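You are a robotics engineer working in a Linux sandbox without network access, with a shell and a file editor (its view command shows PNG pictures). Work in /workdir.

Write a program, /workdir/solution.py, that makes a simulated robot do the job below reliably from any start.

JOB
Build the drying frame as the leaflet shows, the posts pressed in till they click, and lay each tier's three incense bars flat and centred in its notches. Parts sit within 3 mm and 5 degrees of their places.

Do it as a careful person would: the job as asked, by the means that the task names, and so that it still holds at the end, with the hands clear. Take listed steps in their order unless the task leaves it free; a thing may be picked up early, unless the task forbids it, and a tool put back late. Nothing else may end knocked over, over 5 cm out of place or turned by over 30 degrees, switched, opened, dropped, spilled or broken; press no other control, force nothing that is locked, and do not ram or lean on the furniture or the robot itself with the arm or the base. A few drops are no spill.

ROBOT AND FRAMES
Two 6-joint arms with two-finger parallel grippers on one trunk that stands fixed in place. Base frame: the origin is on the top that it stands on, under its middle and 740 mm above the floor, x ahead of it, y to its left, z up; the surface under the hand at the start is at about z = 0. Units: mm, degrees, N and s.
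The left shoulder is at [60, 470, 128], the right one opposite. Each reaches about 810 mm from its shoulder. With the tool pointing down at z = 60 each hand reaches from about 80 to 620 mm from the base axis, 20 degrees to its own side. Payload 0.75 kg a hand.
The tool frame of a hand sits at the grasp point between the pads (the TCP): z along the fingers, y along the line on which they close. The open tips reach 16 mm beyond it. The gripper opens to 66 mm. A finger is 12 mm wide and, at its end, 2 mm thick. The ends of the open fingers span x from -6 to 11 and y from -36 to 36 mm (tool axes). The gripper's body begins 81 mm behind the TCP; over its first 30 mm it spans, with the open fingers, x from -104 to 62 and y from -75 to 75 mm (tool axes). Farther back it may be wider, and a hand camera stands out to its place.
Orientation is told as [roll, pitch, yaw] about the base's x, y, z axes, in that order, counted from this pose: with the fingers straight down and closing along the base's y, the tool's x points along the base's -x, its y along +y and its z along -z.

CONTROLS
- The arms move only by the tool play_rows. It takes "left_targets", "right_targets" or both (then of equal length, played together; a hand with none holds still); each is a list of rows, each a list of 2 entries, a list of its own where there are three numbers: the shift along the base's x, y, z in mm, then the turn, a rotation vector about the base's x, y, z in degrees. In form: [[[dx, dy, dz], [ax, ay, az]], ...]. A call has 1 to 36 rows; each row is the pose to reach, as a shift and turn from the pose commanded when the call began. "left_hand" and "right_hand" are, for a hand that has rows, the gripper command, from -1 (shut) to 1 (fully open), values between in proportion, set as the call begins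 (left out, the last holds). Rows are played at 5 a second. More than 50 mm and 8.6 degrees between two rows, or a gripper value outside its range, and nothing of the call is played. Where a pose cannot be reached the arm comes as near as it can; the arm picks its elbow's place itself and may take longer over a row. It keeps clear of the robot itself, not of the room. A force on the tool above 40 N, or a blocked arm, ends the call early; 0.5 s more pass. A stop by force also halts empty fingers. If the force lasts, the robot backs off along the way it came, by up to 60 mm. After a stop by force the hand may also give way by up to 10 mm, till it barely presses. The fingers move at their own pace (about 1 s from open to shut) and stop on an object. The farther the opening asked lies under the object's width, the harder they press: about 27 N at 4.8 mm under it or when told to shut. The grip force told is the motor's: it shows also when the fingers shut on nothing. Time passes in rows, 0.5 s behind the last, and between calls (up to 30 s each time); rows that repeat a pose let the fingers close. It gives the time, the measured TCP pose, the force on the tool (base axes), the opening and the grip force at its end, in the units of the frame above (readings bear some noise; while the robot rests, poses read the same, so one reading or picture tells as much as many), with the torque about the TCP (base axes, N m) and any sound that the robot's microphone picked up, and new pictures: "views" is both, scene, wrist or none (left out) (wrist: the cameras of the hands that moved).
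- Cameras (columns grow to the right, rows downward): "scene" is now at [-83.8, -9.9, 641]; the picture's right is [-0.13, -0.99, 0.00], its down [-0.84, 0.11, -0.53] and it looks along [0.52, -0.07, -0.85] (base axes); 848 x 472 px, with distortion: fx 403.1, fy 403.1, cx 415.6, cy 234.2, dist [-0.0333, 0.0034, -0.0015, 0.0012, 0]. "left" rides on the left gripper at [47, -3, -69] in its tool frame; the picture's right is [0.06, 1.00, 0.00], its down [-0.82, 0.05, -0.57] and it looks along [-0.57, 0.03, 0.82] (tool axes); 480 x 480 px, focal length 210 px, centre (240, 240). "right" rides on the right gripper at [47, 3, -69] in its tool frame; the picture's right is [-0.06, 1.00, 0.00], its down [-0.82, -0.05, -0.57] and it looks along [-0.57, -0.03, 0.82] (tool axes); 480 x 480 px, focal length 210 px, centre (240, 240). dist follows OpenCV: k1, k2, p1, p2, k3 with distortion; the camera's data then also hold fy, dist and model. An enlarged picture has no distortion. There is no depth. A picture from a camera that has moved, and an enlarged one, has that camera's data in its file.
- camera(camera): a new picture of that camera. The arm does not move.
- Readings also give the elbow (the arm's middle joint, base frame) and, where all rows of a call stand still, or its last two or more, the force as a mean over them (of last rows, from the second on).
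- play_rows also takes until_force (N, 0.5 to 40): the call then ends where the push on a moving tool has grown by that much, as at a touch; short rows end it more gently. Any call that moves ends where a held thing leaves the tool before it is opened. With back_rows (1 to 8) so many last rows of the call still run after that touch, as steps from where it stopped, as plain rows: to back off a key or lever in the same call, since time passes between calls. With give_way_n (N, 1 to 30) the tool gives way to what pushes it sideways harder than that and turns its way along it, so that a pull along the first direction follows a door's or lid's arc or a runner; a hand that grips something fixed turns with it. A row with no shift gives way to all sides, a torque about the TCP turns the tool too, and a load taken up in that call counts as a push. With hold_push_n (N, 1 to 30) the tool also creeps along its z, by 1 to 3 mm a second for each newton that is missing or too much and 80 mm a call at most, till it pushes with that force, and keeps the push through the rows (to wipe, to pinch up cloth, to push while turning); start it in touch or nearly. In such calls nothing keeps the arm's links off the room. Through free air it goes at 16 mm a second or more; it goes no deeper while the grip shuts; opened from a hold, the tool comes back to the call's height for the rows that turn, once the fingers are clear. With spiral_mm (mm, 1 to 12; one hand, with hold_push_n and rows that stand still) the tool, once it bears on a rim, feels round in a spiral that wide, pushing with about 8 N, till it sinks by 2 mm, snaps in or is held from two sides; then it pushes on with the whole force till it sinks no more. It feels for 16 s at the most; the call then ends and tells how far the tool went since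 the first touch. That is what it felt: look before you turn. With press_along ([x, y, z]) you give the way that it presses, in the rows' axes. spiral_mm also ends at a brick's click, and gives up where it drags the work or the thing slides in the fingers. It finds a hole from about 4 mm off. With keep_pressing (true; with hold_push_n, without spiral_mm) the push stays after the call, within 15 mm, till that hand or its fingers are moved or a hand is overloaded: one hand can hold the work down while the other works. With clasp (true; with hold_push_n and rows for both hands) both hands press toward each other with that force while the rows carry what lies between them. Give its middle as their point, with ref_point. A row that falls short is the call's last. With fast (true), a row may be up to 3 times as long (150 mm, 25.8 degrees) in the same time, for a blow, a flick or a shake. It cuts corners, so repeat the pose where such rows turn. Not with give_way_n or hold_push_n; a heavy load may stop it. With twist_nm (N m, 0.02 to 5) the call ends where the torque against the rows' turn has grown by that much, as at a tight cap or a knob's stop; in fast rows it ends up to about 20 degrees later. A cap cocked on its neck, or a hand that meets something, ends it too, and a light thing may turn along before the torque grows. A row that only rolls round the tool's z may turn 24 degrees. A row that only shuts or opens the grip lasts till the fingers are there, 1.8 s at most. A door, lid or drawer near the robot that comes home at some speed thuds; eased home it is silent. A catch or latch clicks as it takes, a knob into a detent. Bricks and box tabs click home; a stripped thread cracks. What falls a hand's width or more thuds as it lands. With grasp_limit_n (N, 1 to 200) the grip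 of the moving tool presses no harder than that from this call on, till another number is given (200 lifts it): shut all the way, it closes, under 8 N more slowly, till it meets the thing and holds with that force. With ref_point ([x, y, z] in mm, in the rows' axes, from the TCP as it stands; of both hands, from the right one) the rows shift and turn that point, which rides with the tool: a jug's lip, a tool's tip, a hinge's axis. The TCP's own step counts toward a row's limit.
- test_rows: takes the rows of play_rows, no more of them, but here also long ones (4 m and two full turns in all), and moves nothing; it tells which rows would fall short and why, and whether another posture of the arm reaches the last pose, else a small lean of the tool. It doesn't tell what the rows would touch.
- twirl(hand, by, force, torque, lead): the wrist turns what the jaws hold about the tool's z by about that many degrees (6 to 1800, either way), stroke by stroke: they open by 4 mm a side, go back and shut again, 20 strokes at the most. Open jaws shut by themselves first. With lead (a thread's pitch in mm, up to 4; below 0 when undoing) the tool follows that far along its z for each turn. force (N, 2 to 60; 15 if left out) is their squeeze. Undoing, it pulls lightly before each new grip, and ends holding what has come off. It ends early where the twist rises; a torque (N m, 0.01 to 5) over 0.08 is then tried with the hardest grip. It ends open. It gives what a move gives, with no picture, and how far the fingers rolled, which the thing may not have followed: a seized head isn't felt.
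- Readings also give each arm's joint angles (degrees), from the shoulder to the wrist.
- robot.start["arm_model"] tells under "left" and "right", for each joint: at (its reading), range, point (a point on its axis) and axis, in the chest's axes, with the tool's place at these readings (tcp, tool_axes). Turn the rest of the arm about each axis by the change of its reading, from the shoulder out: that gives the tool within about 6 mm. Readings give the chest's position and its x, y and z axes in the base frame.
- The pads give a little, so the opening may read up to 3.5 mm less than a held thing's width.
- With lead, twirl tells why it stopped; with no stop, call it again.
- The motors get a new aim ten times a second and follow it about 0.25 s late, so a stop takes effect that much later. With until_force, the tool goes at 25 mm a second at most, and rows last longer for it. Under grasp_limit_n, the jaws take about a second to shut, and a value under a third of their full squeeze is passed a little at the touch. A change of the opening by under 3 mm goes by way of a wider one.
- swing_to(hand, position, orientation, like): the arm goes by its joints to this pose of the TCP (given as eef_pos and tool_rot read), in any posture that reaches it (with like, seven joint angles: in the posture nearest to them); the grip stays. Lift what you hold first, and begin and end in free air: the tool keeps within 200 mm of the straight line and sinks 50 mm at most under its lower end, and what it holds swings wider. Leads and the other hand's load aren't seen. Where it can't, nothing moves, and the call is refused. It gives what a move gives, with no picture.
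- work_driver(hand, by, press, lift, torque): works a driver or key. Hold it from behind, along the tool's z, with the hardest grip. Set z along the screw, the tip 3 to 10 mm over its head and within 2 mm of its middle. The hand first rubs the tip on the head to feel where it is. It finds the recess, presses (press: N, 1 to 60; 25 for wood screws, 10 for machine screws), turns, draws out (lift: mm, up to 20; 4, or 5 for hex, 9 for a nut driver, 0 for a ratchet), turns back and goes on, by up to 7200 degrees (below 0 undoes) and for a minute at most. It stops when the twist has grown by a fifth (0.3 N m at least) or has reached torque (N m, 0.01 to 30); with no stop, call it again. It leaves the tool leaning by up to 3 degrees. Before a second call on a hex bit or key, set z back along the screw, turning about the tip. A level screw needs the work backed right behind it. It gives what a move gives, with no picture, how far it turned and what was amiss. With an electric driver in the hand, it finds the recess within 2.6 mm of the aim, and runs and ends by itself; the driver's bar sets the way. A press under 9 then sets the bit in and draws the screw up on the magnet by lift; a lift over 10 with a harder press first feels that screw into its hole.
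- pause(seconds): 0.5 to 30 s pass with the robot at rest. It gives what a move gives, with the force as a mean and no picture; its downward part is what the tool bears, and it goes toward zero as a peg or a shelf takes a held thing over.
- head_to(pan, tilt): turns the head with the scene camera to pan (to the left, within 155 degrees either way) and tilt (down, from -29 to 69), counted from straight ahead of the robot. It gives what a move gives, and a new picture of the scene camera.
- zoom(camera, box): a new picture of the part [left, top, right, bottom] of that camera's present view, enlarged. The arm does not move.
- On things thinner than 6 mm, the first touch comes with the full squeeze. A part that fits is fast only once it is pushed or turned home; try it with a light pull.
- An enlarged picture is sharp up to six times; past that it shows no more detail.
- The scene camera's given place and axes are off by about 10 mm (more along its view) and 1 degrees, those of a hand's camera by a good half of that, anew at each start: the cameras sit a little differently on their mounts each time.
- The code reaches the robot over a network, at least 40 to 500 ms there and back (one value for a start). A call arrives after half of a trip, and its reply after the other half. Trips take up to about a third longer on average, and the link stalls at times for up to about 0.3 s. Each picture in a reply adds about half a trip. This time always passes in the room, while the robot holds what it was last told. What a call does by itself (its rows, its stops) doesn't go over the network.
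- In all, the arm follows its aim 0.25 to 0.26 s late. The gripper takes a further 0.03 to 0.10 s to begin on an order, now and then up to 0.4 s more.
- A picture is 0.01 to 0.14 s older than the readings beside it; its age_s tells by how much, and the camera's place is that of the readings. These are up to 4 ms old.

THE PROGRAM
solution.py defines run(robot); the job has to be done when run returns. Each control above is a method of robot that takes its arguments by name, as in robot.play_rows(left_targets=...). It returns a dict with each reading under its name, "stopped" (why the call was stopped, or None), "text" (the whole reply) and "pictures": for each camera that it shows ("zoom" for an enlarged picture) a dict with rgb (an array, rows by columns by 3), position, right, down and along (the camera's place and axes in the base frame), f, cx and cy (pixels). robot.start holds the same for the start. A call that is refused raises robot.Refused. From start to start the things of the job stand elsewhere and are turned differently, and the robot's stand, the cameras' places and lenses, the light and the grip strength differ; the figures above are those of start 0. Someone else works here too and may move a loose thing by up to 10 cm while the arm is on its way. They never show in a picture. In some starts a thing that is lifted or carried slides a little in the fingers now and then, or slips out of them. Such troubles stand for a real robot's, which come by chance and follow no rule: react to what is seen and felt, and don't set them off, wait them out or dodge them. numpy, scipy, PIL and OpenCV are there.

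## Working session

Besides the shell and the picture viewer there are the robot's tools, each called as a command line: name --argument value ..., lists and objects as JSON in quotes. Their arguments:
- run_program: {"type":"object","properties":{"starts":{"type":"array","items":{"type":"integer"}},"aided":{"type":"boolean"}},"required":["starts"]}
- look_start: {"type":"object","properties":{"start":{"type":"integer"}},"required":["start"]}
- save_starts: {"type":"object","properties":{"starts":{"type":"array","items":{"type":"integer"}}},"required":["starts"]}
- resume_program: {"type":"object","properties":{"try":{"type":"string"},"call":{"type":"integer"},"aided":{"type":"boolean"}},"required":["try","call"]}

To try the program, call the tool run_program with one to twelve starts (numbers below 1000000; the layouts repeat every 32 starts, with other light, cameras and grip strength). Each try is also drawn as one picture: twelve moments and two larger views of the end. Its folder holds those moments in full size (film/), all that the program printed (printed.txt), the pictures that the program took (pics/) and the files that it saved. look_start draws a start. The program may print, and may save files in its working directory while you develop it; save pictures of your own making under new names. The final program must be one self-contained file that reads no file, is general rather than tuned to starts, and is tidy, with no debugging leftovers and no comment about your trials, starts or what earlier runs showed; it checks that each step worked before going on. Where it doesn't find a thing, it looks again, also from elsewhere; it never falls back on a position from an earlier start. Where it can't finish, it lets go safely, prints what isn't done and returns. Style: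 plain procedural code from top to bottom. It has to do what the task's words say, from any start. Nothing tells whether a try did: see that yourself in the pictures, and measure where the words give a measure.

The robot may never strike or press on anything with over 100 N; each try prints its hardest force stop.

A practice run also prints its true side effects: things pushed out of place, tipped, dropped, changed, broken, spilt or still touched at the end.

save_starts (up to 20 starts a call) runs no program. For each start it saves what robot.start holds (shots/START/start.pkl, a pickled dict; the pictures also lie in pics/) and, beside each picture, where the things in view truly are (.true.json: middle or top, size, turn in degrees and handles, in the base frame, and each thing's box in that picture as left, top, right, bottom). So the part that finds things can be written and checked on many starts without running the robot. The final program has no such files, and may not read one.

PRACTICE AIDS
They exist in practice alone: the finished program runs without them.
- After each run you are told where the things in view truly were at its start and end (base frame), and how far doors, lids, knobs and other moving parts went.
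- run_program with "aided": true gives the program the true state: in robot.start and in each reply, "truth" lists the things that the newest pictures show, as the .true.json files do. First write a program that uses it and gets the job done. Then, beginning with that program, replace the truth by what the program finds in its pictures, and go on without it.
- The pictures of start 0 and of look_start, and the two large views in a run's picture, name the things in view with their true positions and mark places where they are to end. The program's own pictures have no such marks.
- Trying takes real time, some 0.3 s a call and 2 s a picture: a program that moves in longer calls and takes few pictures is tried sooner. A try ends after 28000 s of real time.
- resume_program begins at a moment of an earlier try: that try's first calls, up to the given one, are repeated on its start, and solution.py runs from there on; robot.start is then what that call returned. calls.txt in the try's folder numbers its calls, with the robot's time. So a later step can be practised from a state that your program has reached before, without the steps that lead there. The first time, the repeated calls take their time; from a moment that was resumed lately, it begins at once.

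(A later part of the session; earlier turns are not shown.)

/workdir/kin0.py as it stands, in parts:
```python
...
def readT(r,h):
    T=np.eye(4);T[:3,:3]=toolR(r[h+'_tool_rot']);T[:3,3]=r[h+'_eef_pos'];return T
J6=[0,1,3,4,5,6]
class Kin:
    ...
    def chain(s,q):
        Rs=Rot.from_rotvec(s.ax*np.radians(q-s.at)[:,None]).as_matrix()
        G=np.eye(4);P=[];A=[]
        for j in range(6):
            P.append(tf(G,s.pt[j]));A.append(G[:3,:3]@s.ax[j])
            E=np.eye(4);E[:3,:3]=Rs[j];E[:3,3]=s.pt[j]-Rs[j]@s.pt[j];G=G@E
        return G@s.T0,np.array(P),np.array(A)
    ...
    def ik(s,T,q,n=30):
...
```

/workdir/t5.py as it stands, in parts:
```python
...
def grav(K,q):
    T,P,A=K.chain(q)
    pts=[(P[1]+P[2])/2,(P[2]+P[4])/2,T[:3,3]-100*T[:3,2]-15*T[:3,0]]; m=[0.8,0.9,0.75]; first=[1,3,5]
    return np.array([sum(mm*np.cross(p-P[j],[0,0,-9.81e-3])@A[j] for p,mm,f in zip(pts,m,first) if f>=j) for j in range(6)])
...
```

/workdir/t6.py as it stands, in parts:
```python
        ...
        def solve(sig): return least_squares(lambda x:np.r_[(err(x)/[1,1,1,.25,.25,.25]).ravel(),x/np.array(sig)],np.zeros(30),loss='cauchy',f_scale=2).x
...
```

```bash
cd /workdir; cat t6.py; cat t9.py; cat body.py; cat sheet.py
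```

```text
exec(open('t5.py').read().split("for s in out:")[0])
from sheet import *
BE=base_edges(); ims=[]
for s in out:
    L=pickle.load(open(f'runs/006_start{s}/log.pkl','rb')); st=L[0][1]
    b=[t for t in st['truth'] if 'base' in t['name']][0]; B=planar(*b['centre'][:2],b['yaw']+90)
    for h in('right','left'):
        K=Kin(st,h); D=[list(d) for d in out[s] if d[0]==h]; V=[make_view(e[1]['pictures'][h]) for e in L if e[0]=='cal'+h]
        Q=[K.ik(readT(d[1],h),np.array(d[1][h+'_joint angles'])[J6])[0] for d in D]; G=[grav(K,q) for q in Q]
        Ms=[inv(readT(d[1],h))@d[2] for d in D]; M=Ms[0].copy(); M[:3,3]=np.mean([m[:3,3] for m in Ms],0)
        def pred(x,i): return se3(x[24:30])@K.fk(Q[i]+x[:6]+x[6:12]*G[i]+x[18:24]*Q[i]/100)@M@se3(x[12:18])
        def err(x): return np.array([log6(inv(D[i][3])@pred(x,i)) for i in range(len(D))])
        def solve(sig): return least_squares(lambda x:np.r_[(err(x)/[1,1,1,.25,.25,.25]).ravel(),x/np.array(sig)],np.zeros(30),loss='cauchy',f_scale=2).x
        x=solve([3]*6+[1e-3]*6+[5]*3+[1]*3+[1e-3]*6+[1,1,1e-3,1e-3,1e-3,1]); e=err(x)
        for i,v in enumerate(V):
            if np.abs(e[i,:3]).max()>8 and len(ims)<4: ims.append(Image.fromarray(draw([(v,D[i][3],B,BE,'brown',())])[0]))
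            P=pred(x,i); y,info=fit(lambda y:[(v,P@se3(y),B,BE,'brown',())],[5]*3+[1]*3,(4,3,2,2)); D[i][3]=P@se3(y); D[i][5]=info['H']
        W=[np.linalg.cholesky(d[5]).T for d in D]
        for name,sig in (('off',[3]*6+[1e-3]*6+[5]*3+[1]*3+[1e-3]*6+[1,1,1e-3,1e-3,1e-3,1]),('off+grav',[3]*6+[2]*6+[5]*3+[1]*3+[1e-3]*6+[1,1,1e-3,1e-3,1e-3,1]),('all',[3]*6+[2]*6+[5]*3+[1]*3+[3]*6+[5,5,5,2,2,2])):
            x=solve(sig)
            # error of the base as the camera sees it
            eb=np.array([tf(inv(pred(x,i)),B[:3,3])-tf(inv(D[i][3]),B[:3,3]) for i in range(len(D))])
            print(s,h,name,'rms',np.sqrt((err(x)**2).mean(0)),np.sqrt((eb**2).mean(0)),'off',x[:6],'g',x[6:12] if name!='off' else '')
            if name=='all': print('       mount',x[12:18],'gain',x[18:24],'world',x[24:])
sheet(ims,4,'tmp/a.png')
from vis0 import *
from sheet import *
np.set_printoptions(precision=2,suppress=True,linewidth=170)
def mount(h):
    s=1 if h=='right' else -1
    M=np.eye(4); M[:3,:3]=(Rot.from_euler('z',3.45*s,degrees=True)*Rot.from_euler('y',-35.1,degrees=True)).as_matrix()@[[0,-1,0],[1,0,0],[0,0,1]]; M[:3,3]=[47,2.8*s,-67.8]; return M
print(mount('left'))
def fe(g,w):
    xa,xb,t,xc,yc,xd,yd,y0,zt=g; out=[]
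    for s in(-1,1):
        P=np.array([[xd,yd,-10],[xa,t,zt],[xa,y0,zt],[xb,y0,zt],[xc,yc,-30]])+[0,w/2,0]; P[:,1]*=s
        for a,b,n,nn in zip(P,P[1:],(14,1,6,20),([1,s*.5,.5],[1,0,.5],[0,-s,0],[-.3,-s,0])):
            e=seg(a,b,unit(nn),unit(nn),np.linalg.norm(b-a)/n); out.append(e)
    return np.vstack(out)
import vis0
def vis(view,Tc,T,E,boxes=()): return E,np.ones(len(E),bool)
vis0.visible=vis
def view(p):
    v=make_view(p); v['dark']=cv2.GaussianBlur((p['rgb'].max(-1)<75).astype(np.float32),(0,0),.8); return v
cams={}
for s in range(20):
    st=pickle.load(open(f'shots/{s}/start.pkl','rb'))
    for h in('left','right'): cams[s,h]=[(view(st['pictures'][h]),st[h+'_width'])]
for s in (0,3,7):
    for e in pickle.load(open(f'runs/006_start{s}/log.pkl','rb'))[::3]:
        if e[0].startswith('cal'): h=e[0][3:]; cams[s,h].append((view(e[1]['pictures'][h]),e[2][h+'_width'])) if e[2][h+'_width']>8 else 0
for e in pickle.load(open('runs/007_start7/log.pkl','rb')):
    if e[0].startswith('fz') and e[2][e[0][2:]+'_width']>5: cams[7,e[0][2:]].append((view(e[1]['pictures']['zoom']),e[2][e[0][2:]+'_width']))
g=np.array([9,-2,1.5,-21,0,15,10,0,16.]); g0=g.copy(); I=np.eye(4); sg=np.array([3,3,3,.4,.4,.4]); X={}
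for k,c in cams.items():
    sc=lambda x:[(v,mount(k[1])@se3(x),I,fe(g,w),'dark',()) for v,w in c[:1]]
    X[k],info=fit(sc,sg,(6,4,3),coarse(sc,np.zeros(6),{0:(10,1),1:(10,1),2:(10,2)},sg))
keys=list(cams)
for reach in (4,3,2,2):
    M={k:[match(v,mount(k[1])@se3(X[k]),I,fe(g,w),np.ones(82,bool),'dark',reach*v['f']/210) for v,w in cams[k]] for k in keys}
    def one(k,x,g): return np.r_[np.concatenate([((proj(v,mount(k[1])@se3(x),fe(g,w)[:,:3])-m[0])*m[1]).sum(1)*np.sqrt(m[2])*2 for (v,w),m in zip(cams[k],M[k])]),x/sg]
    for it in range(3):
        n=len(g); H=np.zeros((n+6*len(keys),)*2); b=np.zeros(len(H)); rr=[]
        for i,k in enumerate(keys):
            r=one(k,X[k],g); J=np.array([(one(k,X[k],g+1e-3*e)-r)*1e3 for e in np.eye(n)]+[(one(k,X[k]+1e-3*e,g)-r)*1e3 for e in np.eye(6)]).T
            w=1/(1+r**2); w[-6:]=1; ix=np.r_[:n,n+6*i:n+6*i+6]; H[np.ix_(ix,ix)]+=J.T@(J*w[:,None]); b[ix]+=J.T@(w*r); rr.append(np.median(np.abs(r))/2)
        pr=1/np.array([3,3,2,5,2,5,5,2,.3])**2; H[:n,:n]+=np.diag(pr); b[:n]+=pr*(g-g0)
        d=-np.linalg.solve(H,b); g=g+d[:n]
        for i,k in enumerate(keys): X[k]=X[k]+d[n+6*i:n+6*i+6]
    print(g,np.sqrt(np.diag(inv(H))[:n]),np.median(rr))
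A=np.array(list(X.values())); print(A.mean(0),A.std(0))
for s in (0,3,7):
    for h in('right','left'): print(s,h,X[s,h])
v,w=cams[7,'left'][-2]; Image.fromarray(draw([(v,mount('left')@se3(X[7,'left']),I,fe(g,w),'dark',())],scale=1.5)[0]).save('tmp/a.png')
def run(robot):
    a=Arm(robot); a.keep('start',robot.start)
    a.movej('right',mk([280,-400,280],leanR(0,0,0)))
    p=robot.start['pictures']['scene']; C=p['position']; h='left'
    P=np.array([300,120,200.]); d=unit(C-P)
    z=-unit(np.array([0,0,1.])-d[2]*d)
    for k,R in enumerate((np.c_[d,np.cross(z,d),z],np.c_[np.cross(d,z),d,z],np.c_[-np.cross(d,z),-d,z])):
        if a.movej(h,mk(P,R),hold=2,views='wrist',left_hand=1 if k!=2 else -0.3) is None: continue
        u=proj(p,camT(p),P-70*z); a.keep('w')
        a.keep('g',robot.zoom(camera='scene',box=[int(u[0]-130),int(u[1]-80),int(u[0]+130),int(u[1]+80)]))
    a.movej(h,mk([300,150,230],leanR(0,20,1)),hold=2)
    for h in('left','right'):
        if h=='right': a.movej(h,mk([250,-200,230],leanR(0,20,1)),hold=2)
        for g in (1,0.4,-0.2,-0.7,-1):
            a.rel(h,[0,0,0],hold=3,views='wrist',**{h+'_hand':g}); a.keep('f'+h)
            a.keep('fz'+h,robot.zoom(camera=h,box=[130,130,350,350]))
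            print(h,g,a.last[h+'_width'],a.last[h+'_finger_force'])
    a.save()
def unit(v): return v/np.linalg.norm(v)
import pickle,sys,numpy as np
from PIL import Image, ImageDraw
def sheet(ims,cols,fn,scale=1):
    w,h=ims[0].size; w=int(w*scale);h=int(h*scale)
    rows=(len(ims)+cols-1)//cols
    S=Image.new('RGB',(w*cols,h*rows))
    for i,im in enumerate(ims): S.paste(im.resize((w,h),Image.LANCZOS),((i%cols)*w,(i//cols)*h))
    S.save(fn)
if __name__=='__main__':
    for k in range(2):
        ims=[]
        for s in range(2+9*k,11+9*k):
            d=pickle.load(open(f'shots/{s}/start.pkl','rb'))
            im=Image.fromarray(d['pictures']['scene']['rgb']).crop((100,0,748,420)); ImageDraw.Draw(im).text((5,5),str(s),fill='red'); ims.append(im)
        sheet(ims,3,f'tmp/sheet{k}.png')
```

View /workdir/start0/pics/000_scene.png

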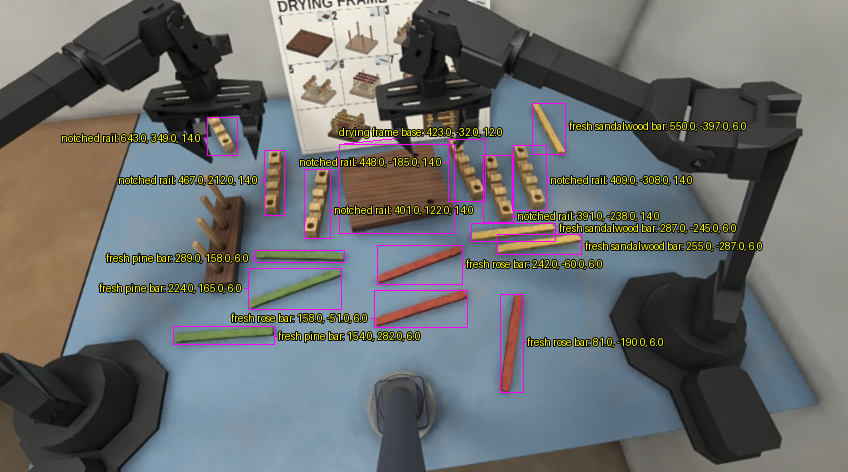

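```bash
cd /workdir; python3 -c "
import json
d=json.load(open([f for f in __import__('glob').glob('shots/0/pics/*scene*.true.json')][0]))
for t in (d if isinstance(d,list) else d.get('things',d)): print(t)
"; ls tmp; cat runs/007_start7/printed.txt | tail -5; ls runs/007_start7; head -c 1500 runs/007_start7/calls.txt
```

```text
{'name': 'drying frame base', 'centre': [423.0, -32.0, 12.0], 'size': [200.0, 172.0, 24.0], 'yaw': -84.0, 'tilt': 0, 'foot_top_z': [0.0, 24.0], 'box': [339, 144, 454, 233]}
{'name': 'notched rail', 'centre': [643.0, 349.0, 14.0], 'size': [148.0, 22.0, 28.0], 'yaw': 27.0, 'tilt': 0, 'foot_top_z': [0.0, 28.0], 'box': [207, 117, 237, 155]}
{'name': 'notched rail', 'centre': [448.0, -185.0, 14.0], 'size': [148.0, 22.0, 28.0], 'yaw': 9.0, 'tilt': 0, 'foot_top_z': [0.0, 28.0], 'box': [448, 139, 485, 201]}
{'name': 'fresh pine bar', 'centre': [224.0, 165.0, 6.0], 'size': [165.0, 15.0, 11.0], 'yaw': -75.0, 'tilt': 0, 'foot_top_z': [0.0, 11.0], 'box': [248, 268, 341, 309]}
{'name': 'fresh pine bar', 'centre': [154.0, 282.0, 6.0], 'size': [165.0, 15.0, 11.0], 'yaw': -93.0, 'tilt': 0, 'foot_top_z': [0.0, 11.0], 'box': [173, 326, 274, 344]}
{'name': 'fresh pine bar', 'centre': [289.0, 158.0, 6.0], 'size': [165.0, 15.0, 11.0], 'yaw': -100.0, 'tilt': 0, 'foot_top_z': [0.0, 11.0], 'box': [255, 250, 344, 262]}
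{'name': 'notched rail', 'centre': [401.0, 122.0, 14.0], 'size': [148.0, 22.0, 28.0], 'yaw': -10.0, 'tilt': 0, 'foot_top_z': [0.0, 28.0], 'box': [304, 169, 330, 238]}
{'name': 'notched rail', 'centre': [391.0, -238.0, 14.0], 'size': [148.0, 22.0, 28.0], 'yaw': 1.0, 'tilt': 0, 'foot_top_z': [0.0, 28.0], 'box': [483, 155, 513, 222]}
{'name': 'fresh rose bar', 'centre': [158.0, -51.0, 6.0], 'size': [165.0, 15.0, 11.0], 'yaw': -79.0, 'tilt': 0, 'foot_top_z': [0.0, 11.0], 'box': [374, 290, 467, 327]}
{'name': 'fresh rose bar', 'centre': [81.0, -190.0, 6.0], 'size': [165.0, 15.0, 11.0], 'yaw': -23.0, 'tilt': 0, 'foot_top_z': [0.0, 11.0], 'box': [500, 294, 523, 392]}
{'name': 'fresh rose bar', 'centre': [242.0, -60.0, 6.0], 'size': [165.0, 15.0, 11.0], 'yaw': -75.0, 'tilt': 0, 'foot_top_z': [0.0, 11.0], 'box': [377, 245, 462, 284]}
{'name': 'notched rail', 'centre': [467.0, 212.0, 14.0], 'size': [148.0, 22.0, 28.0], 'yaw': -1.0, 'tilt': 0, 'foot_top_z': [0.0, 28.0], 'box': [264, 150, 284, 215]}
{'name': 'notched rail', 'centre': [409.0, -308.0, 14.0], 'size': [148.0, 22.0, 28.0], 'yaw': 0.0, 'tilt': 0, 'foot_top_z': [0.0, 28.0], 'box': [512, 145, 546, 210]}
{'name': 'fresh sandalwood bar', 'centre': [550.0, -397.0, 6.0], 'size': [165.0, 15.0, 11.0], 'yaw': 5.0, 'tilt': 0, 'foot_top_z': [0.0, 11.0], 'box': [532, 103, 565, 154]}
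{'name': 'fresh sandalwood bar', 'centre': [255.0, -287.0, 6.0], 'size': [165.0, 15.0, 11.0], 'yaw': -89.0, 'tilt': 0, 'foot_top_z': [0.0, 11.0], 'box': [497, 234, 581, 254]}
{'name': 'fresh sandalwood bar', 'centre': [287.0, -245.0, 6.0], 'size': [165.0, 15.0, 11.0], 'yaw': -90.0, 'tilt': 0, 'foot_top_z': [0.0, 11.0], 'box': [471, 223, 555, 241]}
a.png
b.png
cal.pkl
leaf.png
sheet0.png
sheet1.png
right 1 66.0 0.0
right 0.4 45.7 0.2
right -0.2 25.9 0.1
right -0.7 10.0 0.1
right -1 0.0 26.0
calls.txt
film
film.png
log.pkl
pics
printed.txt
solution.py
1 2.8 s play_rows
2 5.3 s play_rows
3 5.7 s zoom
4 9.4 s play_rows
5 9.8 s zoom
6 15.8 s play_rows
7 16.2 s zoom
8 21.0 s play_rows
9 23.4 s play_rows
10 23.7 s zoom
11 25.8 s play_rows
12 26.1 s zoom
13 28.0 s play_rows
14 28.3 s zoom
15 30.2 s play_rows
16 30.6 s zoom
17 32.4 s play_rows
18 32.8 s zoom
19 39.0 s play_rows
20 40.5 s play_rows
21 40.9 s zoom
22 42.7 s play_rows
23 43.1 s zoom
24 45.1 s play_rows
25 45.5 s zoom
26 47.4 s play_rows
27 47.7 s zoom
28 49.6 s play_rows
29 50.0 s zoom
```

```bash
cd /workdir; df -h . | tail -1; cat > t10.py <<'E'
from vis0 import *
np.set_printoptions(precision=3,suppress=True,linewidth=170)
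exec('def log6'+open('t5.py').read().split('def log6')[1].split("for s in out:")[0])
L=pickle.load(open('runs/006_start0/log.pkl','rb'))
e=[e for e in L if e[0]=='calleft'][0]
print(e[1]['text'][:1500]); print({k:v for k,v in e[1]['pictures']['left'].items() if k!='rgb'}); print([k for k in e[1]])
for s in (0,3,7):
    L=pickle.load(open(f'runs/006_start{s}/log.pkl','rb')); st=L[0][1]
    for h in('left','right'):
        K=Kin(st,h); D=[]
        for e in L:
            if e[0]!='cal'+h: continue
            r=e[2]; q=K.ik(readT(r,h),np.array(r[h+'_joint angles'])[J6])[0]; T,P,A=K.chain(q)
            tau=np.cross(A,T[:3,3]-P)@np.array(r[h+'_force'])/1000+A@np.array(r[h+'_wrist_torque'])
            D.append((q-e[4][h],tau,grav(K,q)))
        D=np.array(D); o=[]
        for j in range(6):
            X=np.c_[D[:,1,j],D[:,2,j],np.ones(len(D))]; c=np.linalg.lstsq(X,D[:,0,j],rcond=1e-6)[0]; o.append(np.r_[c,np.std(X@c-D[:,0,j]),np.std(D[:,1,j])])
        print(s,h); print(np.array(o).T)
E
python3 t10.py
```

```text
/dev/vda        252G  1.7G   80G   3% /
time_s: 113.5
left_eef_pos: [305.5, 95.4, 223.4]
left_tool_rot: [1.5, -26.0, -1.0]
left_force: [-0.1, 2.4, -0.2]
left_mean force: [-1.07, 2.16, -1.16]
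left_wrist_torque: [0.01, 0.04, -0.02]
left_width: 65.7
left_finger_force: 0.0
left_joint angles: [67.3, 9.9, 0.0, 82.1, -24.7, 79.5, 69.3]
left_elbow: [104.8, 368.8, 412.9]
right_eef_pos: [236.5, -382.7, 286.7]
right_tool_rot: [-0.3, 1.3, 0.6]
right_force: [0.6, 1.1, 1.4]
right_mean force: [0.9, 0.75, 0.79]
right_wrist_torque: [0.03, -0.01, -0.04]
right_width: 65.6
right_finger_force: 0.0
right_joint angles: [26.1, -28.5, 0.0, 105.7, 0.3, 104.2, 25.5]
right_elbow: [-26.3, -511.8, 420.6]
left joints allow a turn about the tool's z of: [240.0, -100.0]
chest position: [0.1, 0.2, 128.0]
chest axes: [[1.0, 0.0, 0.0], [0.0, 1.0, 0.0], [0.0, 0.0, 1.0]]
head pan, tilt: [-7.3, 58.1]
hardest press of base, trunk or arm so far: 47 N
stops so far: 1
{'position': array([233.7,  92. , 263.6]), 'right': array([-0.046,  0.999, -0.004]), 'down': array([0.483, 0.026, 0.875]), 'along': array([ 0.874,  0.039, -0.484]), 'f': 209.6, 'cx': 240.0, 'cy': 240.0, 'age_s': 0.023}
['stopped', 'text', 'time_s', 'left_eef_pos', 'left_tool_rot', 'left_force', 'left_mean force', 'left_wrist_torque', 'left_width', 'left_finger_force', 'left_joint angles', 'left_elbow', 'right_eef_pos', 'right_tool_rot', 'right_force', 'right_mean force', 'right_wrist_torque', 'right_width', 'right_finger_force', 'right_joint angles', 'right_elbow', "left joints allow a turn about the tool's z of", 'chest position', 'chest axes', 'head pan, tilt', 'hardest press of base, trunk or arm so far', 'stops so far', 'truth', 'pictures']
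0 left
[[  0.212   0.043   0.788  -0.809   0.135  -1.544]
 [  0.      0.229   5.557   1.516   0.311 -21.092]
 [  0.233  -0.142 -21.521  -0.215   1.327  -0.209]
 [  0.313   0.744   0.843   0.391   0.497   0.751]
 [  0.379   0.326   0.801   0.146   0.564   0.032]]
0 right
[[  0.517   1.296  -0.719  -0.97    1.346 -13.044]
 [  0.      0.536   3.546   1.98   -0.078 148.93 ]
 [  0.559   0.215 -17.284   0.069   2.245  -0.011]
 [  0.8     1.645   2.553   0.578   1.347   1.112]
 [  0.228   0.291   0.873   0.135   0.579   0.04 ]]
3 left
[[  0.34    0.025   0.293  -0.291   0.303   7.134]
 [  0.      0.144   4.19    1.94   -0.488 -35.335]
 [  0.259   0.514 -16.993  -0.184   1.818  -0.242]
 [  0.295   0.649   0.536   0.158   0.356   0.574]
 [  0.281   0.369   0.881   0.1     0.642   0.037]]
3 right
[[ -0.167   0.391  -0.935  -1.574   1.973  20.678]
 [  0.      0.754  -3.807  -2.483   6.176 164.341]
 [  0.878   0.254  11.509   0.11   -1.012  -1.569]
 [  1.357   2.775   3.646   3.171   3.807   2.705]
 [  0.239   0.332   0.815   0.111   0.538   0.041]]
7 left
[[ -0.002  -0.292   0.128   1.086   0.396   0.678]
 [  0.      0.278   4.283   1.798  -0.346 -12.451]
 [ -0.028  -0.125 -17.452  -0.012   1.869  -0.72 ]
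 [  0.241   0.642   0.706   0.315   0.494   0.651]
 [  0.279   0.291   0.843   0.059   0.678   0.044]]
7 right
[[  0.451  -3.046  -3.252  -3.682   6.525 101.214]
 [  0.      1.629  -9.29   -9.134   7.748 608.972]
 [  1.127  -0.113  30.483   0.309  -2.92    3.038]
 [  2.607   4.642   5.687   6.432   6.199   4.814]
 [  0.284   0.271   0.768   0.143   0.485   0.034]]
```

```bash
mkdir -p /workdir/src /workdir/old; cd /workdir; cat > src/a_geo.py <<'E'
"""Builds the drying frame: four posts, then three tiers of two rails and three incense bars.

Lengths are in mm and angles in degrees. Poses are 4x4 matrices in the robot's base frame. A part's own
frame sits in its middle, with x along its length.
"""
from types import SimpleNamespace as Record

import cv2
import numpy as np
from numpy.linalg import inv, norm
from scipy.optimize import least_squares
from scipy.spatial.transform import Rotation

world = Record()


class Trouble(Exception):
    """A step did not work out."""


# ---------------------------------------------------------------- geometry

def unit(v):
    v = np.asarray(v, float)
    return v / np.maximum(norm(v, axis=-1, keepdims=True), 1e-9)


def shift(x=0.0, y=0.0, z=0.0):
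    pose = np.eye(4)
    pose[:3, 3] = x, y, z
    return pose


def turn(axis, angle):
    """Rotation about "x", "y" or "z"; an array of angles gives an array of poses."""
    i, j = {"x": (1, 2), "y": (2, 0), "z": (0, 1)}[axis]
    angle = np.radians(angle)
    pose = np.tile(np.eye(4), np.shape(angle) + (1, 1))
    pose[..., i, i] = pose[..., j, j] = np.cos(angle)
    pose[..., j, i] = np.sin(angle)
    pose[..., i, j] = -np.sin(angle)
    return pose


def pose_of(six):
    """The pose of a shift and a rotation vector."""
    pose = shift(*six[:3])
    pose[:3, :3] = cv2.Rodrigues(np.radians(six[3:]))[0]
    return pose


def six_of(pose):
    return np.r_[pose[:3, 3], Rotation.from_matrix(pose[:3, :3]).as_rotvec(degrees=True)]


def nudged(pose, six):
    """The pose shifted along, and turned in place about, the base frame's axes."""
    moved = pose_of(six)
    moved[:3, :3] = moved[:3, :3] @ pose[:3, :3]
    moved[:3, 3] += pose[:3, 3]
    return moved


def gap(start, end):
    """The nudge that leads from one pose to another."""
    spin = Rotation.from_matrix(end[:3, :3] @ start[:3, :3].T).as_rotvec(degrees=True)
    return np.r_[end[:3, 3] - start[:3, 3], spin]


def carry(pose, points):
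    return np.asarray(points) @ np.swapaxes(pose[..., :3, :3], -1, -2) + pose[..., None, :3, 3]


def heading(pose):
    return np.degrees(np.arctan2(pose[1, 0], pose[0, 0]))


def wrapped(angle):
    return (angle + 180) % 360 - 180


E
cat > src/b_kin.py <<'E'
# ---------------------------------------------------------------- kinematics

SIDES = {"left": 1, "right": -1}
UPPER_ARM, FOREARM, HAND = np.array([60.0, 0.0, 300.0]), 300.0, 199.7
JOINT_AXES = "zyyzyz"
JOINT_LOW = np.array([-165, -95, 25, -165, -98, -168])
JOINT_HIGH = np.array([165, 66, 168, 165, 120, 168])
DOWN = turn("y", 180)


def links(arm, q):
    """The frames after each of the six joints, and the tool's."""
    q = np.asarray(q, float)
    offsets = [shift(*arm.shoulder), shift(), shift(*UPPER_ARM), shift(z=FOREARM), shift(), shift()]
    frames, frame = [], np.eye(4)
    for joint, (axis, offset) in enumerate(zip(JOINT_AXES, offsets)):
        frame = frame @ offset @ turn(axis, q[..., joint])
        frames.append(frame)
    return frames + [frame @ shift(z=HAND)]


def tool_at(arm, q):
    return links(arm, q)[-1]


def joints_for(arm, pose):
    """Joint angles for a tool pose or an array of them, elbow up; NaN where it is out of reach."""
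    wrist = pose[..., :3, 3] - HAND * pose[..., :3, 2] - arm.shoulder
    out, up = np.hypot(wrist[..., 0], wrist[..., 1]), wrist[..., 2]
    upper, kink = norm(UPPER_ARM), np.arctan2(UPPER_ARM[0], UPPER_ARM[2])
    cosine = (out ** 2 + up ** 2 - upper ** 2 - FOREARM ** 2) / (2 * upper * FOREARM)
    bend = np.arccos(np.where(np.abs(cosine) <= 1, cosine, np.nan))
    lean = np.arctan2(out, up) - np.arctan2(FOREARM * np.sin(bend), upper + FOREARM * np.cos(bend))
    q1, q2, q3 = np.degrees([np.arctan2(wrist[..., 1], wrist[..., 0]), lean - kink, bend + kink])
    rest = turn("y", -q2 - q3) @ turn("z", -q1) @ pose
    q4, q5, q6 = np.degrees([np.arctan2(rest[..., 1, 2], rest[..., 0, 2]),
                             np.arccos(np.clip(rest[..., 2, 2], -1, 1)),
                             np.arctan2(rest[..., 2, 1], -rest[..., 2, 0])])
    return np.stack([q1, q2, q3, q4, q5, q6], -1)


def jacobian(arm, q):
    """The tool's nudge for one degree of each joint."""
    frames = links(arm, q)
    axes = np.array([frame[:3, "xyz".index(axis)] for frame, axis in zip(frames, JOINT_AXES)])
    levers = frames[-1][:3, 3] - np.array([frame[:3, 3] for frame in frames[:6]])
    return np.vstack([np.radians(np.cross(axes, levers)).T, axes.T])


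def weight_torques(arm, q):
    """Roughly what the arm's own weight puts on each joint, in N m."""
    frames = links(arm, q)
    origins = [frame[:3, 3] for frame in frames]
    masses = [(1, 0.8, (origins[1] + origins[2]) / 2), (3, 0.9, (origins[2] + origins[3]) / 2),
              (5, 0.75, carry(frames[6], [[-15, 0, -100]])[0])]
    torques = np.zeros(6)
    for joint, axis in enumerate(JOINT_AXES):
        moment = sum(mass * (centre - origins[joint]) for last, mass, centre in masses if joint <= last)
        axle = frames[joint][:3, "xyz".index(axis)]
        torques[joint] = 9.81e-3 * (moment[0] * axle[1] - moment[1] * axle[0])
    return torques


def read_pose(arm):
    pose = shift(*world.reading[arm.name + "_eef_pos"])
    pose[:3, :3] = Rotation.from_euler("xyz", world.reading[arm.name + "_tool_rot"], degrees=True).as_matrix()
    return pose @ DOWN


def read_joints(arm):
    """The motors' angles, made finer by the tool pose that is read with them."""
    q = np.array(world.reading[arm.name + "_joint angles"])[[0, 1, 3, 4, 5, 6]]
    q = q * ([-1, 1, 1, -1, 1, -1] if arm.name == "left" else 1)
    weights = np.array([0.5, 0.5, 0.5, 1, 1, 1])
    slope = jacobian(arm, q) * weights[:, None]
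    miss = gap(tool_at(arm, q), read_pose(arm)) * weights
    return q + np.linalg.solve(slope.T @ slope + np.eye(6), slope.T @ miss)


E
cat > t11.py <<'E'
import pickle,glob
exec(open('src/a_geo.py').read()+open('src/b_kin.py').read())
np.set_printoptions(precision=3,suppress=True,linewidth=170)
for s in (0,3,7):
    L=pickle.load(open(f'runs/006_start{s}/log.pkl','rb'))
    for h,sg in SIDES.items():
        arm=Record(name=h,shoulder=np.array([60,470*sg,128.])); E=[];M=[];Z=[]
        for e in L:
            if e[0]!='cal'+h: continue
            world.reading=e[2]; q=np.array(e[2][h+'_joint angles'])[[0,1,3,4,5,6]]*([-1,1,1,-1,1,-1] if h=='left' else 1)
            E.append(gap(tool_at(arm,q),read_pose(arm))); qq=read_joints(arm); Z.append(joints_for(arm,tool_at(arm,qq))-qq)
            M.append(carry(inv(tool_at(arm,qq)),[e[1]['pictures'][h]['position']])[0])
        print(s,h,np.mean(E,0),np.std(E,0),np.mean(M,0),np.std(M,0),np.abs(Z).max(), L[0][1]['chest position'])
E
python3 t11.py
```

```text
0 left [-0.212  0.362 -0.047 -0.005  0.009  0.053] [0.253 0.225 0.291 0.06  0.051 0.042] [ 47.023  -2.785 -67.764] [0.304 0.276 0.221] 2.0250467969162855e-13 [0.1, 0.2, 128.0]
0 right [-0.34  -0.247 -0.144 -0.014  0.034 -0.037] [0.261 0.229 0.253 0.055 0.074 0.038] [ 47.07    2.765 -67.732] [0.58  0.899 0.339] 4.263256414560601e-14 [0.1, 0.2, 128.0]
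3 left [-0.232  0.407  0.057 -0.005  0.02   0.035] [0.329 0.193 0.247 0.08  0.068 0.054] [ 47.041  -2.794 -67.991] [0.377 0.349 0.171] 6.394884621840902e-14 [0.0, -0.1, 128.1]
3 right [-0.226 -0.361 -0.002  0.007  0.012 -0.049] [0.25  0.227 0.316 0.059 0.06  0.047] [ 47.      2.678 -68.29 ] [0.691 0.763 0.268] 5.684341886080802e-14 [0.0, -0.1, 128.1]
7 left [-0.153  0.316  0.109 -0.028  0.009  0.032] [0.299 0.215 0.346 0.061 0.04  0.047] [ 47.03   -2.822 -67.812] [0.502 0.419 0.13 ] 1.1723955140041653e-13 [0.2, -0.0, 128.2]
7 right [-0.185 -0.289  0.019  0.004  0.017 -0.038] [0.24  0.232 0.247 0.043 0.055 0.062] [ 47.017   3.027 -67.908] [0.745 1.084 0.424] 2.842170943040401e-14 [0.2, -0.0, 128.2]
```

```bash
cd /workdir; cat > t11.py <<'E'
import pickle,glob
exec(open('src/a_geo.py').read()+open('src/b_kin.py').read())
np.set_printoptions(precision=3,suppress=True,linewidth=170)
D=[]
for f in glob.glob('runs/00[4-7]*/log.pkl'):
    L=pickle.load(open(f,'rb'))
    for h,sg in SIDES.items():
        for e in L:
            if not isinstance(e[2],dict) or h+'_joint angles' not in e[2]: continue
            world.reading=e[2]; q=np.array(e[2][h+'_joint angles'])[[0,1,3,4,5,6]]*([-1,1,1,-1,1,-1] if h=='left' else 1)
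            D.append((sg,q,read_pose(Record(name=h))))
def res(x):
    global UPPER_ARM,FOREARM,HAND
    UPPER_ARM=np.array([x[0],0,x[1]]);FOREARM=x[2];HAND=x[3]
    return np.concatenate([gap(tool_at(Record(shoulder=np.array([x[4],x[5]*sg,x[6]])),q),T)[:3] for sg,q,T in D[::2]])
r=least_squares(res,[60,300,300,199.7,60,470,128]); print(len(D),r.x,np.std(r.fun),np.sqrt(np.diag(inv(r.jac.T@r.jac)))*np.std(r.fun))
st=pickle.load(open('shots/0/start.pkl','rb')); print(st['arm_model']['right'])
E
python3 t11.py
```

```text
494 [ 59.612 299.977 300.072 199.752  59.938 470.115 128.004] 0.2163971317025956 [0.044 0.037 0.063 0.056 0.036 0.03  0.071]
{'at': [53.23, 22.52, 0.0, 61.52, 0.18, 97.37, 52.72], 'range': [[-175.0, 175.0], [-104.0, 70.0], [0.0, 0.0], [2.0, 178.0], [-175.0, 175.0], [-105.0, 126.0], [-175.0, 175.0]], 'point': [[60.0, -470.0, -48.0], [60.0, -470.0, 0.0], [60.0, -470.0, 0.0], [161.7, -333.9, 254.4], [280.8, -174.6, 275.2], [340.3, -94.9, 285.6], [338.5, -96.8, 180.8]], 'axis': [[0.0, 0.0, 1.0], [-0.801, 0.5987, 0.0], [0.0, 0.0, 0.0], [-0.801, 0.5987, 0.0], [0.5954, 0.7967, 0.104], [-0.8012, 0.5984, 0.0031], [-0.0171, -0.0177, -0.9997]], 'slides': [False, False, False, False, False, False, False], 'tcp': [337.0, -98.5, 85.9], 'tool_axes': [[-0.9998, -0.0083, 0.0165], [-0.0086, 0.9998, -0.0176], [-0.0163, -0.0177, -0.9997]]}
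```

```bash
cd /workdir; sed -i 's/np.array(\[60.0, 0.0, 300.0\]), 300.0, 199.7/np.array([59.55, 0.0, 300.0]), 300.0, 199.75/' src/b_kin.py
cat > src/c_move.py <<'E'
# ---------------------------------------------------------------- moving soft arms

# A joint rests at its command + bias + sag * torque - friction * way of its last move.
LAG = np.array([[0, 0, 0, 0, 0, 0], [0, 0.15, 0.15, 0.5, 0.5, 0], [0.25, 0.6, 0.4, 0.1, 0.1, 0.3]]).T
LAG_DOUBT = np.array([[0.3, 0.6, 0.6, 0.3, 0.4, 0.3], [0.01, 0.05, 0.05, 0.3, 0.3, 0.01],
                      [0.1, 0.2, 0.15, 0.1, 0.1, 0.15]]).T


def new_arm(name):
    arm = Record(name=name, shoulder=np.array([60.0, 470.0 * SIDES[name], 128.0]), offsets=np.zeros(6),
                 lag=LAG.copy(), lag_doubt=np.array([np.diag(row ** 2) for row in LAG_DOUBT]), load=None)
    arm.command = tool_at(arm, read_joints(arm) - LAG[:, 1] * weight_torques(arm, read_joints(arm)))
    return arm


def joints(arm):
    """The true joint angles."""
    return read_joints(arm) + arm.offsets


def tool(arm):
    return tool_at(arm, joints(arm))


def opening(arm):
    return world.reading[arm.name + "_width"]


def play(arm, poses, **options):
    """Sends commanded poses as rows. Returns why they were stopped, or None."""
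    for first in range(0, len(poses), 36):
        batch = poses[first:first + 36]
        rows = [gap(arm.command, pose).reshape(2, 3).tolist() for pose in batch]
        world.reading = world.robot.play_rows(**{arm.name + "_targets": rows}, **options)
        if world.reading["stopped"]:
            arm.command = read_pose(arm)
            return world.reading["stopped"]
        arm.command = batch[-1]
    return None


def set_grip(arm, width, **options):
    play(arm, [arm.command], **{arm.name + "_hand": float(np.clip(width / 33 - 1, -1, 1))}, **options)


def lag_terms(arm, q, way):
    return np.c_[np.ones(6), weight_torques(arm, q), -way]


def command_for(arm, q, way):
    """The joint command that brings the joints to q against their weight and friction."""
    return q - arm.offsets - (arm.lag * lag_terms(arm, q, way)).sum(1)


def learn_lag(arm, q, way, travel):
    """Updates the lag model with how far the joints have come to rest from q."""
    miss, terms = np.clip(joints(arm) - q, -1, 1), lag_terms(arm, q, way)
    for joint in np.flatnonzero(way):
        doubt, row = arm.lag_doubt[joint], terms[joint]
        doubt += np.diag([0.03, 0, 0.015]) ** 2 * (1 + travel / 40)
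        gain = doubt @ row / (row @ doubt @ row + 0.04 ** 2)
        arm.lag[joint] += gain * miss[joint]
        arm.lag[joint, 2] = np.clip(arm.lag[joint, 2], 0.02, 1.5)
        doubt -= np.outer(gain, row @ doubt)


def row_lengths(poses, step):
    """How many rows each step between poses needs."""
    cosine = (np.einsum("nij,nij->n", poses[1:, :3, :3], poses[:-1, :3, :3]) - 1) / 2
    return np.maximum(norm(np.diff(poses[:, :3, 3], axis=0), axis=1) / step,
                      np.degrees(np.arccos(np.clip(cosine, -1, 1))) / 6)


def follow(arm, path, step=30.0, free=True):
    """Runs along a path of joint angles, eases in to its end and lets the joints rest there."""
    path = np.vstack([joints(arm), path])
    poses = tool_at(arm, path)
    done = np.r_[0, np.cumsum(row_lengths(poses, step) + 1e-6)]
    left = np.r_[0, np.cumsum(np.minimum(0.08 * 2.0 ** np.arange(int(done[-1]) + 6).clip(0, 5), 1))]
    marks = done[-1] - left[left < done[-1]][::-1]
    commands, anchor, way = [], path[0], np.zeros(6)
    for q in np.array([np.interp(marks, done, column) for column in path.T]).T:
        moved = np.abs(q - anchor) > 0.015
        way, anchor = np.where(moved, np.sign(q - anchor), way), np.where(moved, q, anchor)
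        commands.append(command_for(arm, q, way))
    commands += [commands[-1], commands[-1], command_for(arm, path[-1], np.zeros(6))]
    stopped = play(arm, tool_at(arm, commands))
    if free and not stopped:
        learn_lag(arm, path[-1], way, norm(poses[-1, :3, 3] - poses[0, :3, 3]))
    return stopped


def joint_line(start, end):
    return np.linspace(start, end, int(np.abs(end - start).max() / 2) + 2)


def tool_line(arm, start, end):
    """Joint angles along the straight line between two tool poses."""
    way = gap(start, end)
    count = int(max(norm(way[:3]) / 8, norm(way[3:]) / 2)) + 2
    return joints_for(arm, np.array([nudged(start, way * part) for part in np.linspace(0, 1, count)]))


E
cat > dev_head.py <<'E'
# ---- development harness
import pickle as _pickle, time as _time
np.set_printoptions(precision=2, suppress=True, linewidth=200)
_LOG=[]; _TXT=open('dbg.txt','w') if not globals().get('OFFLINE') else None
def dbg(*a):
    t=world.reading['time_s'] if hasattr(world,'reading') else 0
    s=' '.join(f'{x:.2f}' if isinstance(x,float) else str(x) for x in a)
    if _TXT: _TXT.write(f'[{len(_LOG)} {t}] {s}\n'); _TXT.flush()
    else: print(f'[{len(_LOG)} {t}] {s}')
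class _Tap:
    def __init__(s,r):
        s.r=r; s.start=r.start; s.Refused=r.Refused; s.f=open('log.pkl','wb'); s.put('start',{},r.start)
    def put(s,n,k,r):
        r=dict(r); r['pictures']={c:dict(p,rgb=cv2.imencode('.png',p['rgb'],[cv2.IMWRITE_PNG_COMPRESSION,1])[1].tobytes()) for c,p in r.get('pictures',{}).items()}
        _pickle.dump((n,k,r),s.f); s.f.flush()
    def __getattr__(s,n):
        def call(**k):
            try: r=getattr(s.r,n)(**k)
            except s.Refused as e:
                _LOG.append(n); s.put(n,k,{'refused':str(e)}); dbg('REFUSED',n,str(e)[:300]); raise
            _LOG.append(n); s.put(n,k,r)
            if r.get('stopped'): dbg('STOPPED',r['stopped'])
            if r.get('sound'): dbg('SOUND',r['sound'])
            return r
        return call
E
cat > build.py <<'E'
import sys,glob,re
"""python3 build.py final | dev [extra.py]"""
src=''.join(open(f).read() for f in sorted(glob.glob('src/*.py')))
if sys.argv[1]=='final':
    src=''.join(l for l in src.splitlines(True) if not re.search(r'#D$',l.rstrip()))
else:
    src+='\n'+open('dev_head.py').read()
    if len(sys.argv)>2: src+='\n'+open(sys.argv[2]).read()
    src+='''
_run=run
def run(robot):
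    t=_time.time()
    try: _run(_Tap(robot))
    except Exception:
        import traceback; dbg(traceback.format_exc()); raise
    finally: dbg('real',_time.time()-t,'cpu',_time.process_time())
'''
open('solution.py','w').write(src)
E
cat > e1.py <<'E'
def run(robot):
    world.robot=robot; world.reading=robot.start
    rng=np.random.default_rng(0)
    A={h:new_arm(h) for h in SIDES}
    for h,a in A.items():
        follow(a,joint_line(joints(a),joints_for(a,shift(260,380*SIDES[h],280)@DOWN)))
    for h,a in A.items():
        for i in range(8):
            T=shift(rng.uniform(220,380),SIDES[h]*rng.uniform(-20,250),rng.uniform(190,230))@turn('z',rng.uniform(-60,0)*SIDES[h])@turn('y',-rng.uniform(10,40))@DOWN
            q=joints_for(a,T)
            if np.isnan(q).any(): continue
            follow(a,joint_line(joints(a),q)); dbg(h,'far ',gap(T,tool(a)),joints(a)-q)
            for k in range(2):
                follow(a,[q]); dbg(h,'  fix',gap(T,tool(a)),joints(a)-q)
            T2=shift(z=-40)@T; follow(a,tool_line(a,T,T2),step=15); q=joints_for(a,T2); dbg(h,' down',gap(T2,tool(a)),joints(a)-q)
            T2=shift(*rng.normal(0,2,3))@T2; q=joints_for(a,T2)
            for k in range(2):
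                follow(a,[q]); dbg(h,'  mic',gap(T2,tool(a)),joints(a)-q)
        dbg(a.lag.T)
        world.reading=robot.pause(seconds=8); dbg(h,'  wait',gap(T2,tool(a)),world.reading[h+'_force'])
        q=joints_for(a,shift(260,380*SIDES[h],280)@DOWN)
        follow(a,joint_line(joints(a),q)); dbg(h,'home',joints(a)-q,gap(a.command,read_pose(a)))
        P=a.command@inv(DOWN)
        world.reading=robot.swing_to(hand=h,position=P[:3,3].tolist(),orientation=Rotation.from_matrix(P[:3,:3]).as_euler('xyz',degrees=True).tolist())
        dbg(h,'swing',joints(a)-q,world.reading['text'][:200])
        for d in (20,-20,0):
            T=shift(260+d,380*SIDES[h]+d,280+d)@DOWN; q=joints_for(a,T); follow(a,joint_line(joints(a),q),free=False); dbg(h,'after',joints(a)-q)
E
python3 build.py dev e1.py
```

```text
(no output)
```

run_program --starts '[0]'

```text
start 0: the program ran to its end; ended at 239 s after 110 calls; force stops 0; side effects: none; picture: runs/008_start0/film.png
truly, at the start (base frame, mm): drying frame base middle [423.0, -32.0, 12.0], turned -84.0 degrees; notched rail middle [643.0, 349.0, 14.0], turned 27.0 degrees; notched rail middle [448.0, -185.0, 14.0], turned 9.0 degrees; fresh pine bar middle [224.0, 165.0, 6.0], turned -75.0 degrees; fresh pine bar middle [154.0, 282.0, 6.0], turned -93.0 degrees; fresh pine bar middle [289.0, 158.0, 6.0], turned -100.0 degrees; notched rail middle [401.0, 122.0, 14.0], turned -10.0 degrees; notched rail middle [391.0, -238.0, 14.0], turned 1.0 degrees; fresh rose bar middle [158.0, -51.0, 6.0], turned -79.0 degrees; fresh rose bar middle [81.0, -190.0, 6.0], turned -23.0 degrees; fresh rose bar middle [242.0, -60.0, 6.0], turned -75.0 degrees; notched rail middle [467.0, 212.0, 14.0], turned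 -1.0 degrees; notched rail middle [409.0, -308.0, 14.0], turned 0.0 degrees; fresh sandalwood bar middle [550.0, -397.0, 6.0], turned 5.0 degrees; fresh sandalwood bar middle [255.0, -287.0, 6.0], turned -89.0 degrees; fresh sandalwood bar middle [287.0, -245.0, 6.0], turned -90.0 degrees
truly, at the end (base frame, mm): drying frame base middle [423.0, -32.0, 12.0], turned -84.0 degrees; notched rail middle [643.0, 349.0, 14.0], turned 27.0 degrees; notched rail middle [448.0, -185.0, 14.0], turned 9.0 degrees; fresh pine bar middle [224.0, 165.0, 6.0], turned -75.0 degrees; fresh pine bar middle [154.0, 282.0, 6.0], turned -93.0 degrees; fresh pine bar middle [289.0, 158.0, 6.0], turned -100.0 degrees; notched rail middle [401.0, 122.0, 14.0], turned -10.0 degrees; notched rail middle [391.0, -238.0, 14.0], turned 1.0 degrees; fresh rose bar middle [158.0, -51.0, 6.0], turned -79.0 degrees; fresh rose bar middle [81.0, -190.0, 6.0], turned -23.0 degrees; fresh rose bar middle [242.0, -60.0, 6.0], turned -75.0 degrees; notched rail middle [467.0, 212.0, 14.0], turned -1.0 degrees; notched rail middle [409.0, -308.0, 14.0], turned 0.0 degrees; fresh sandalwood bar middle [550.0, -397.0, 6.0], turned 5.0 degrees; fresh sandalwood bar middle [255.0, -287.0, 6.0], turned -89.0 degrees; fresh sandalwood bar middle [287.0, -245.0, 6.0], turned -90.0 degrees
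```

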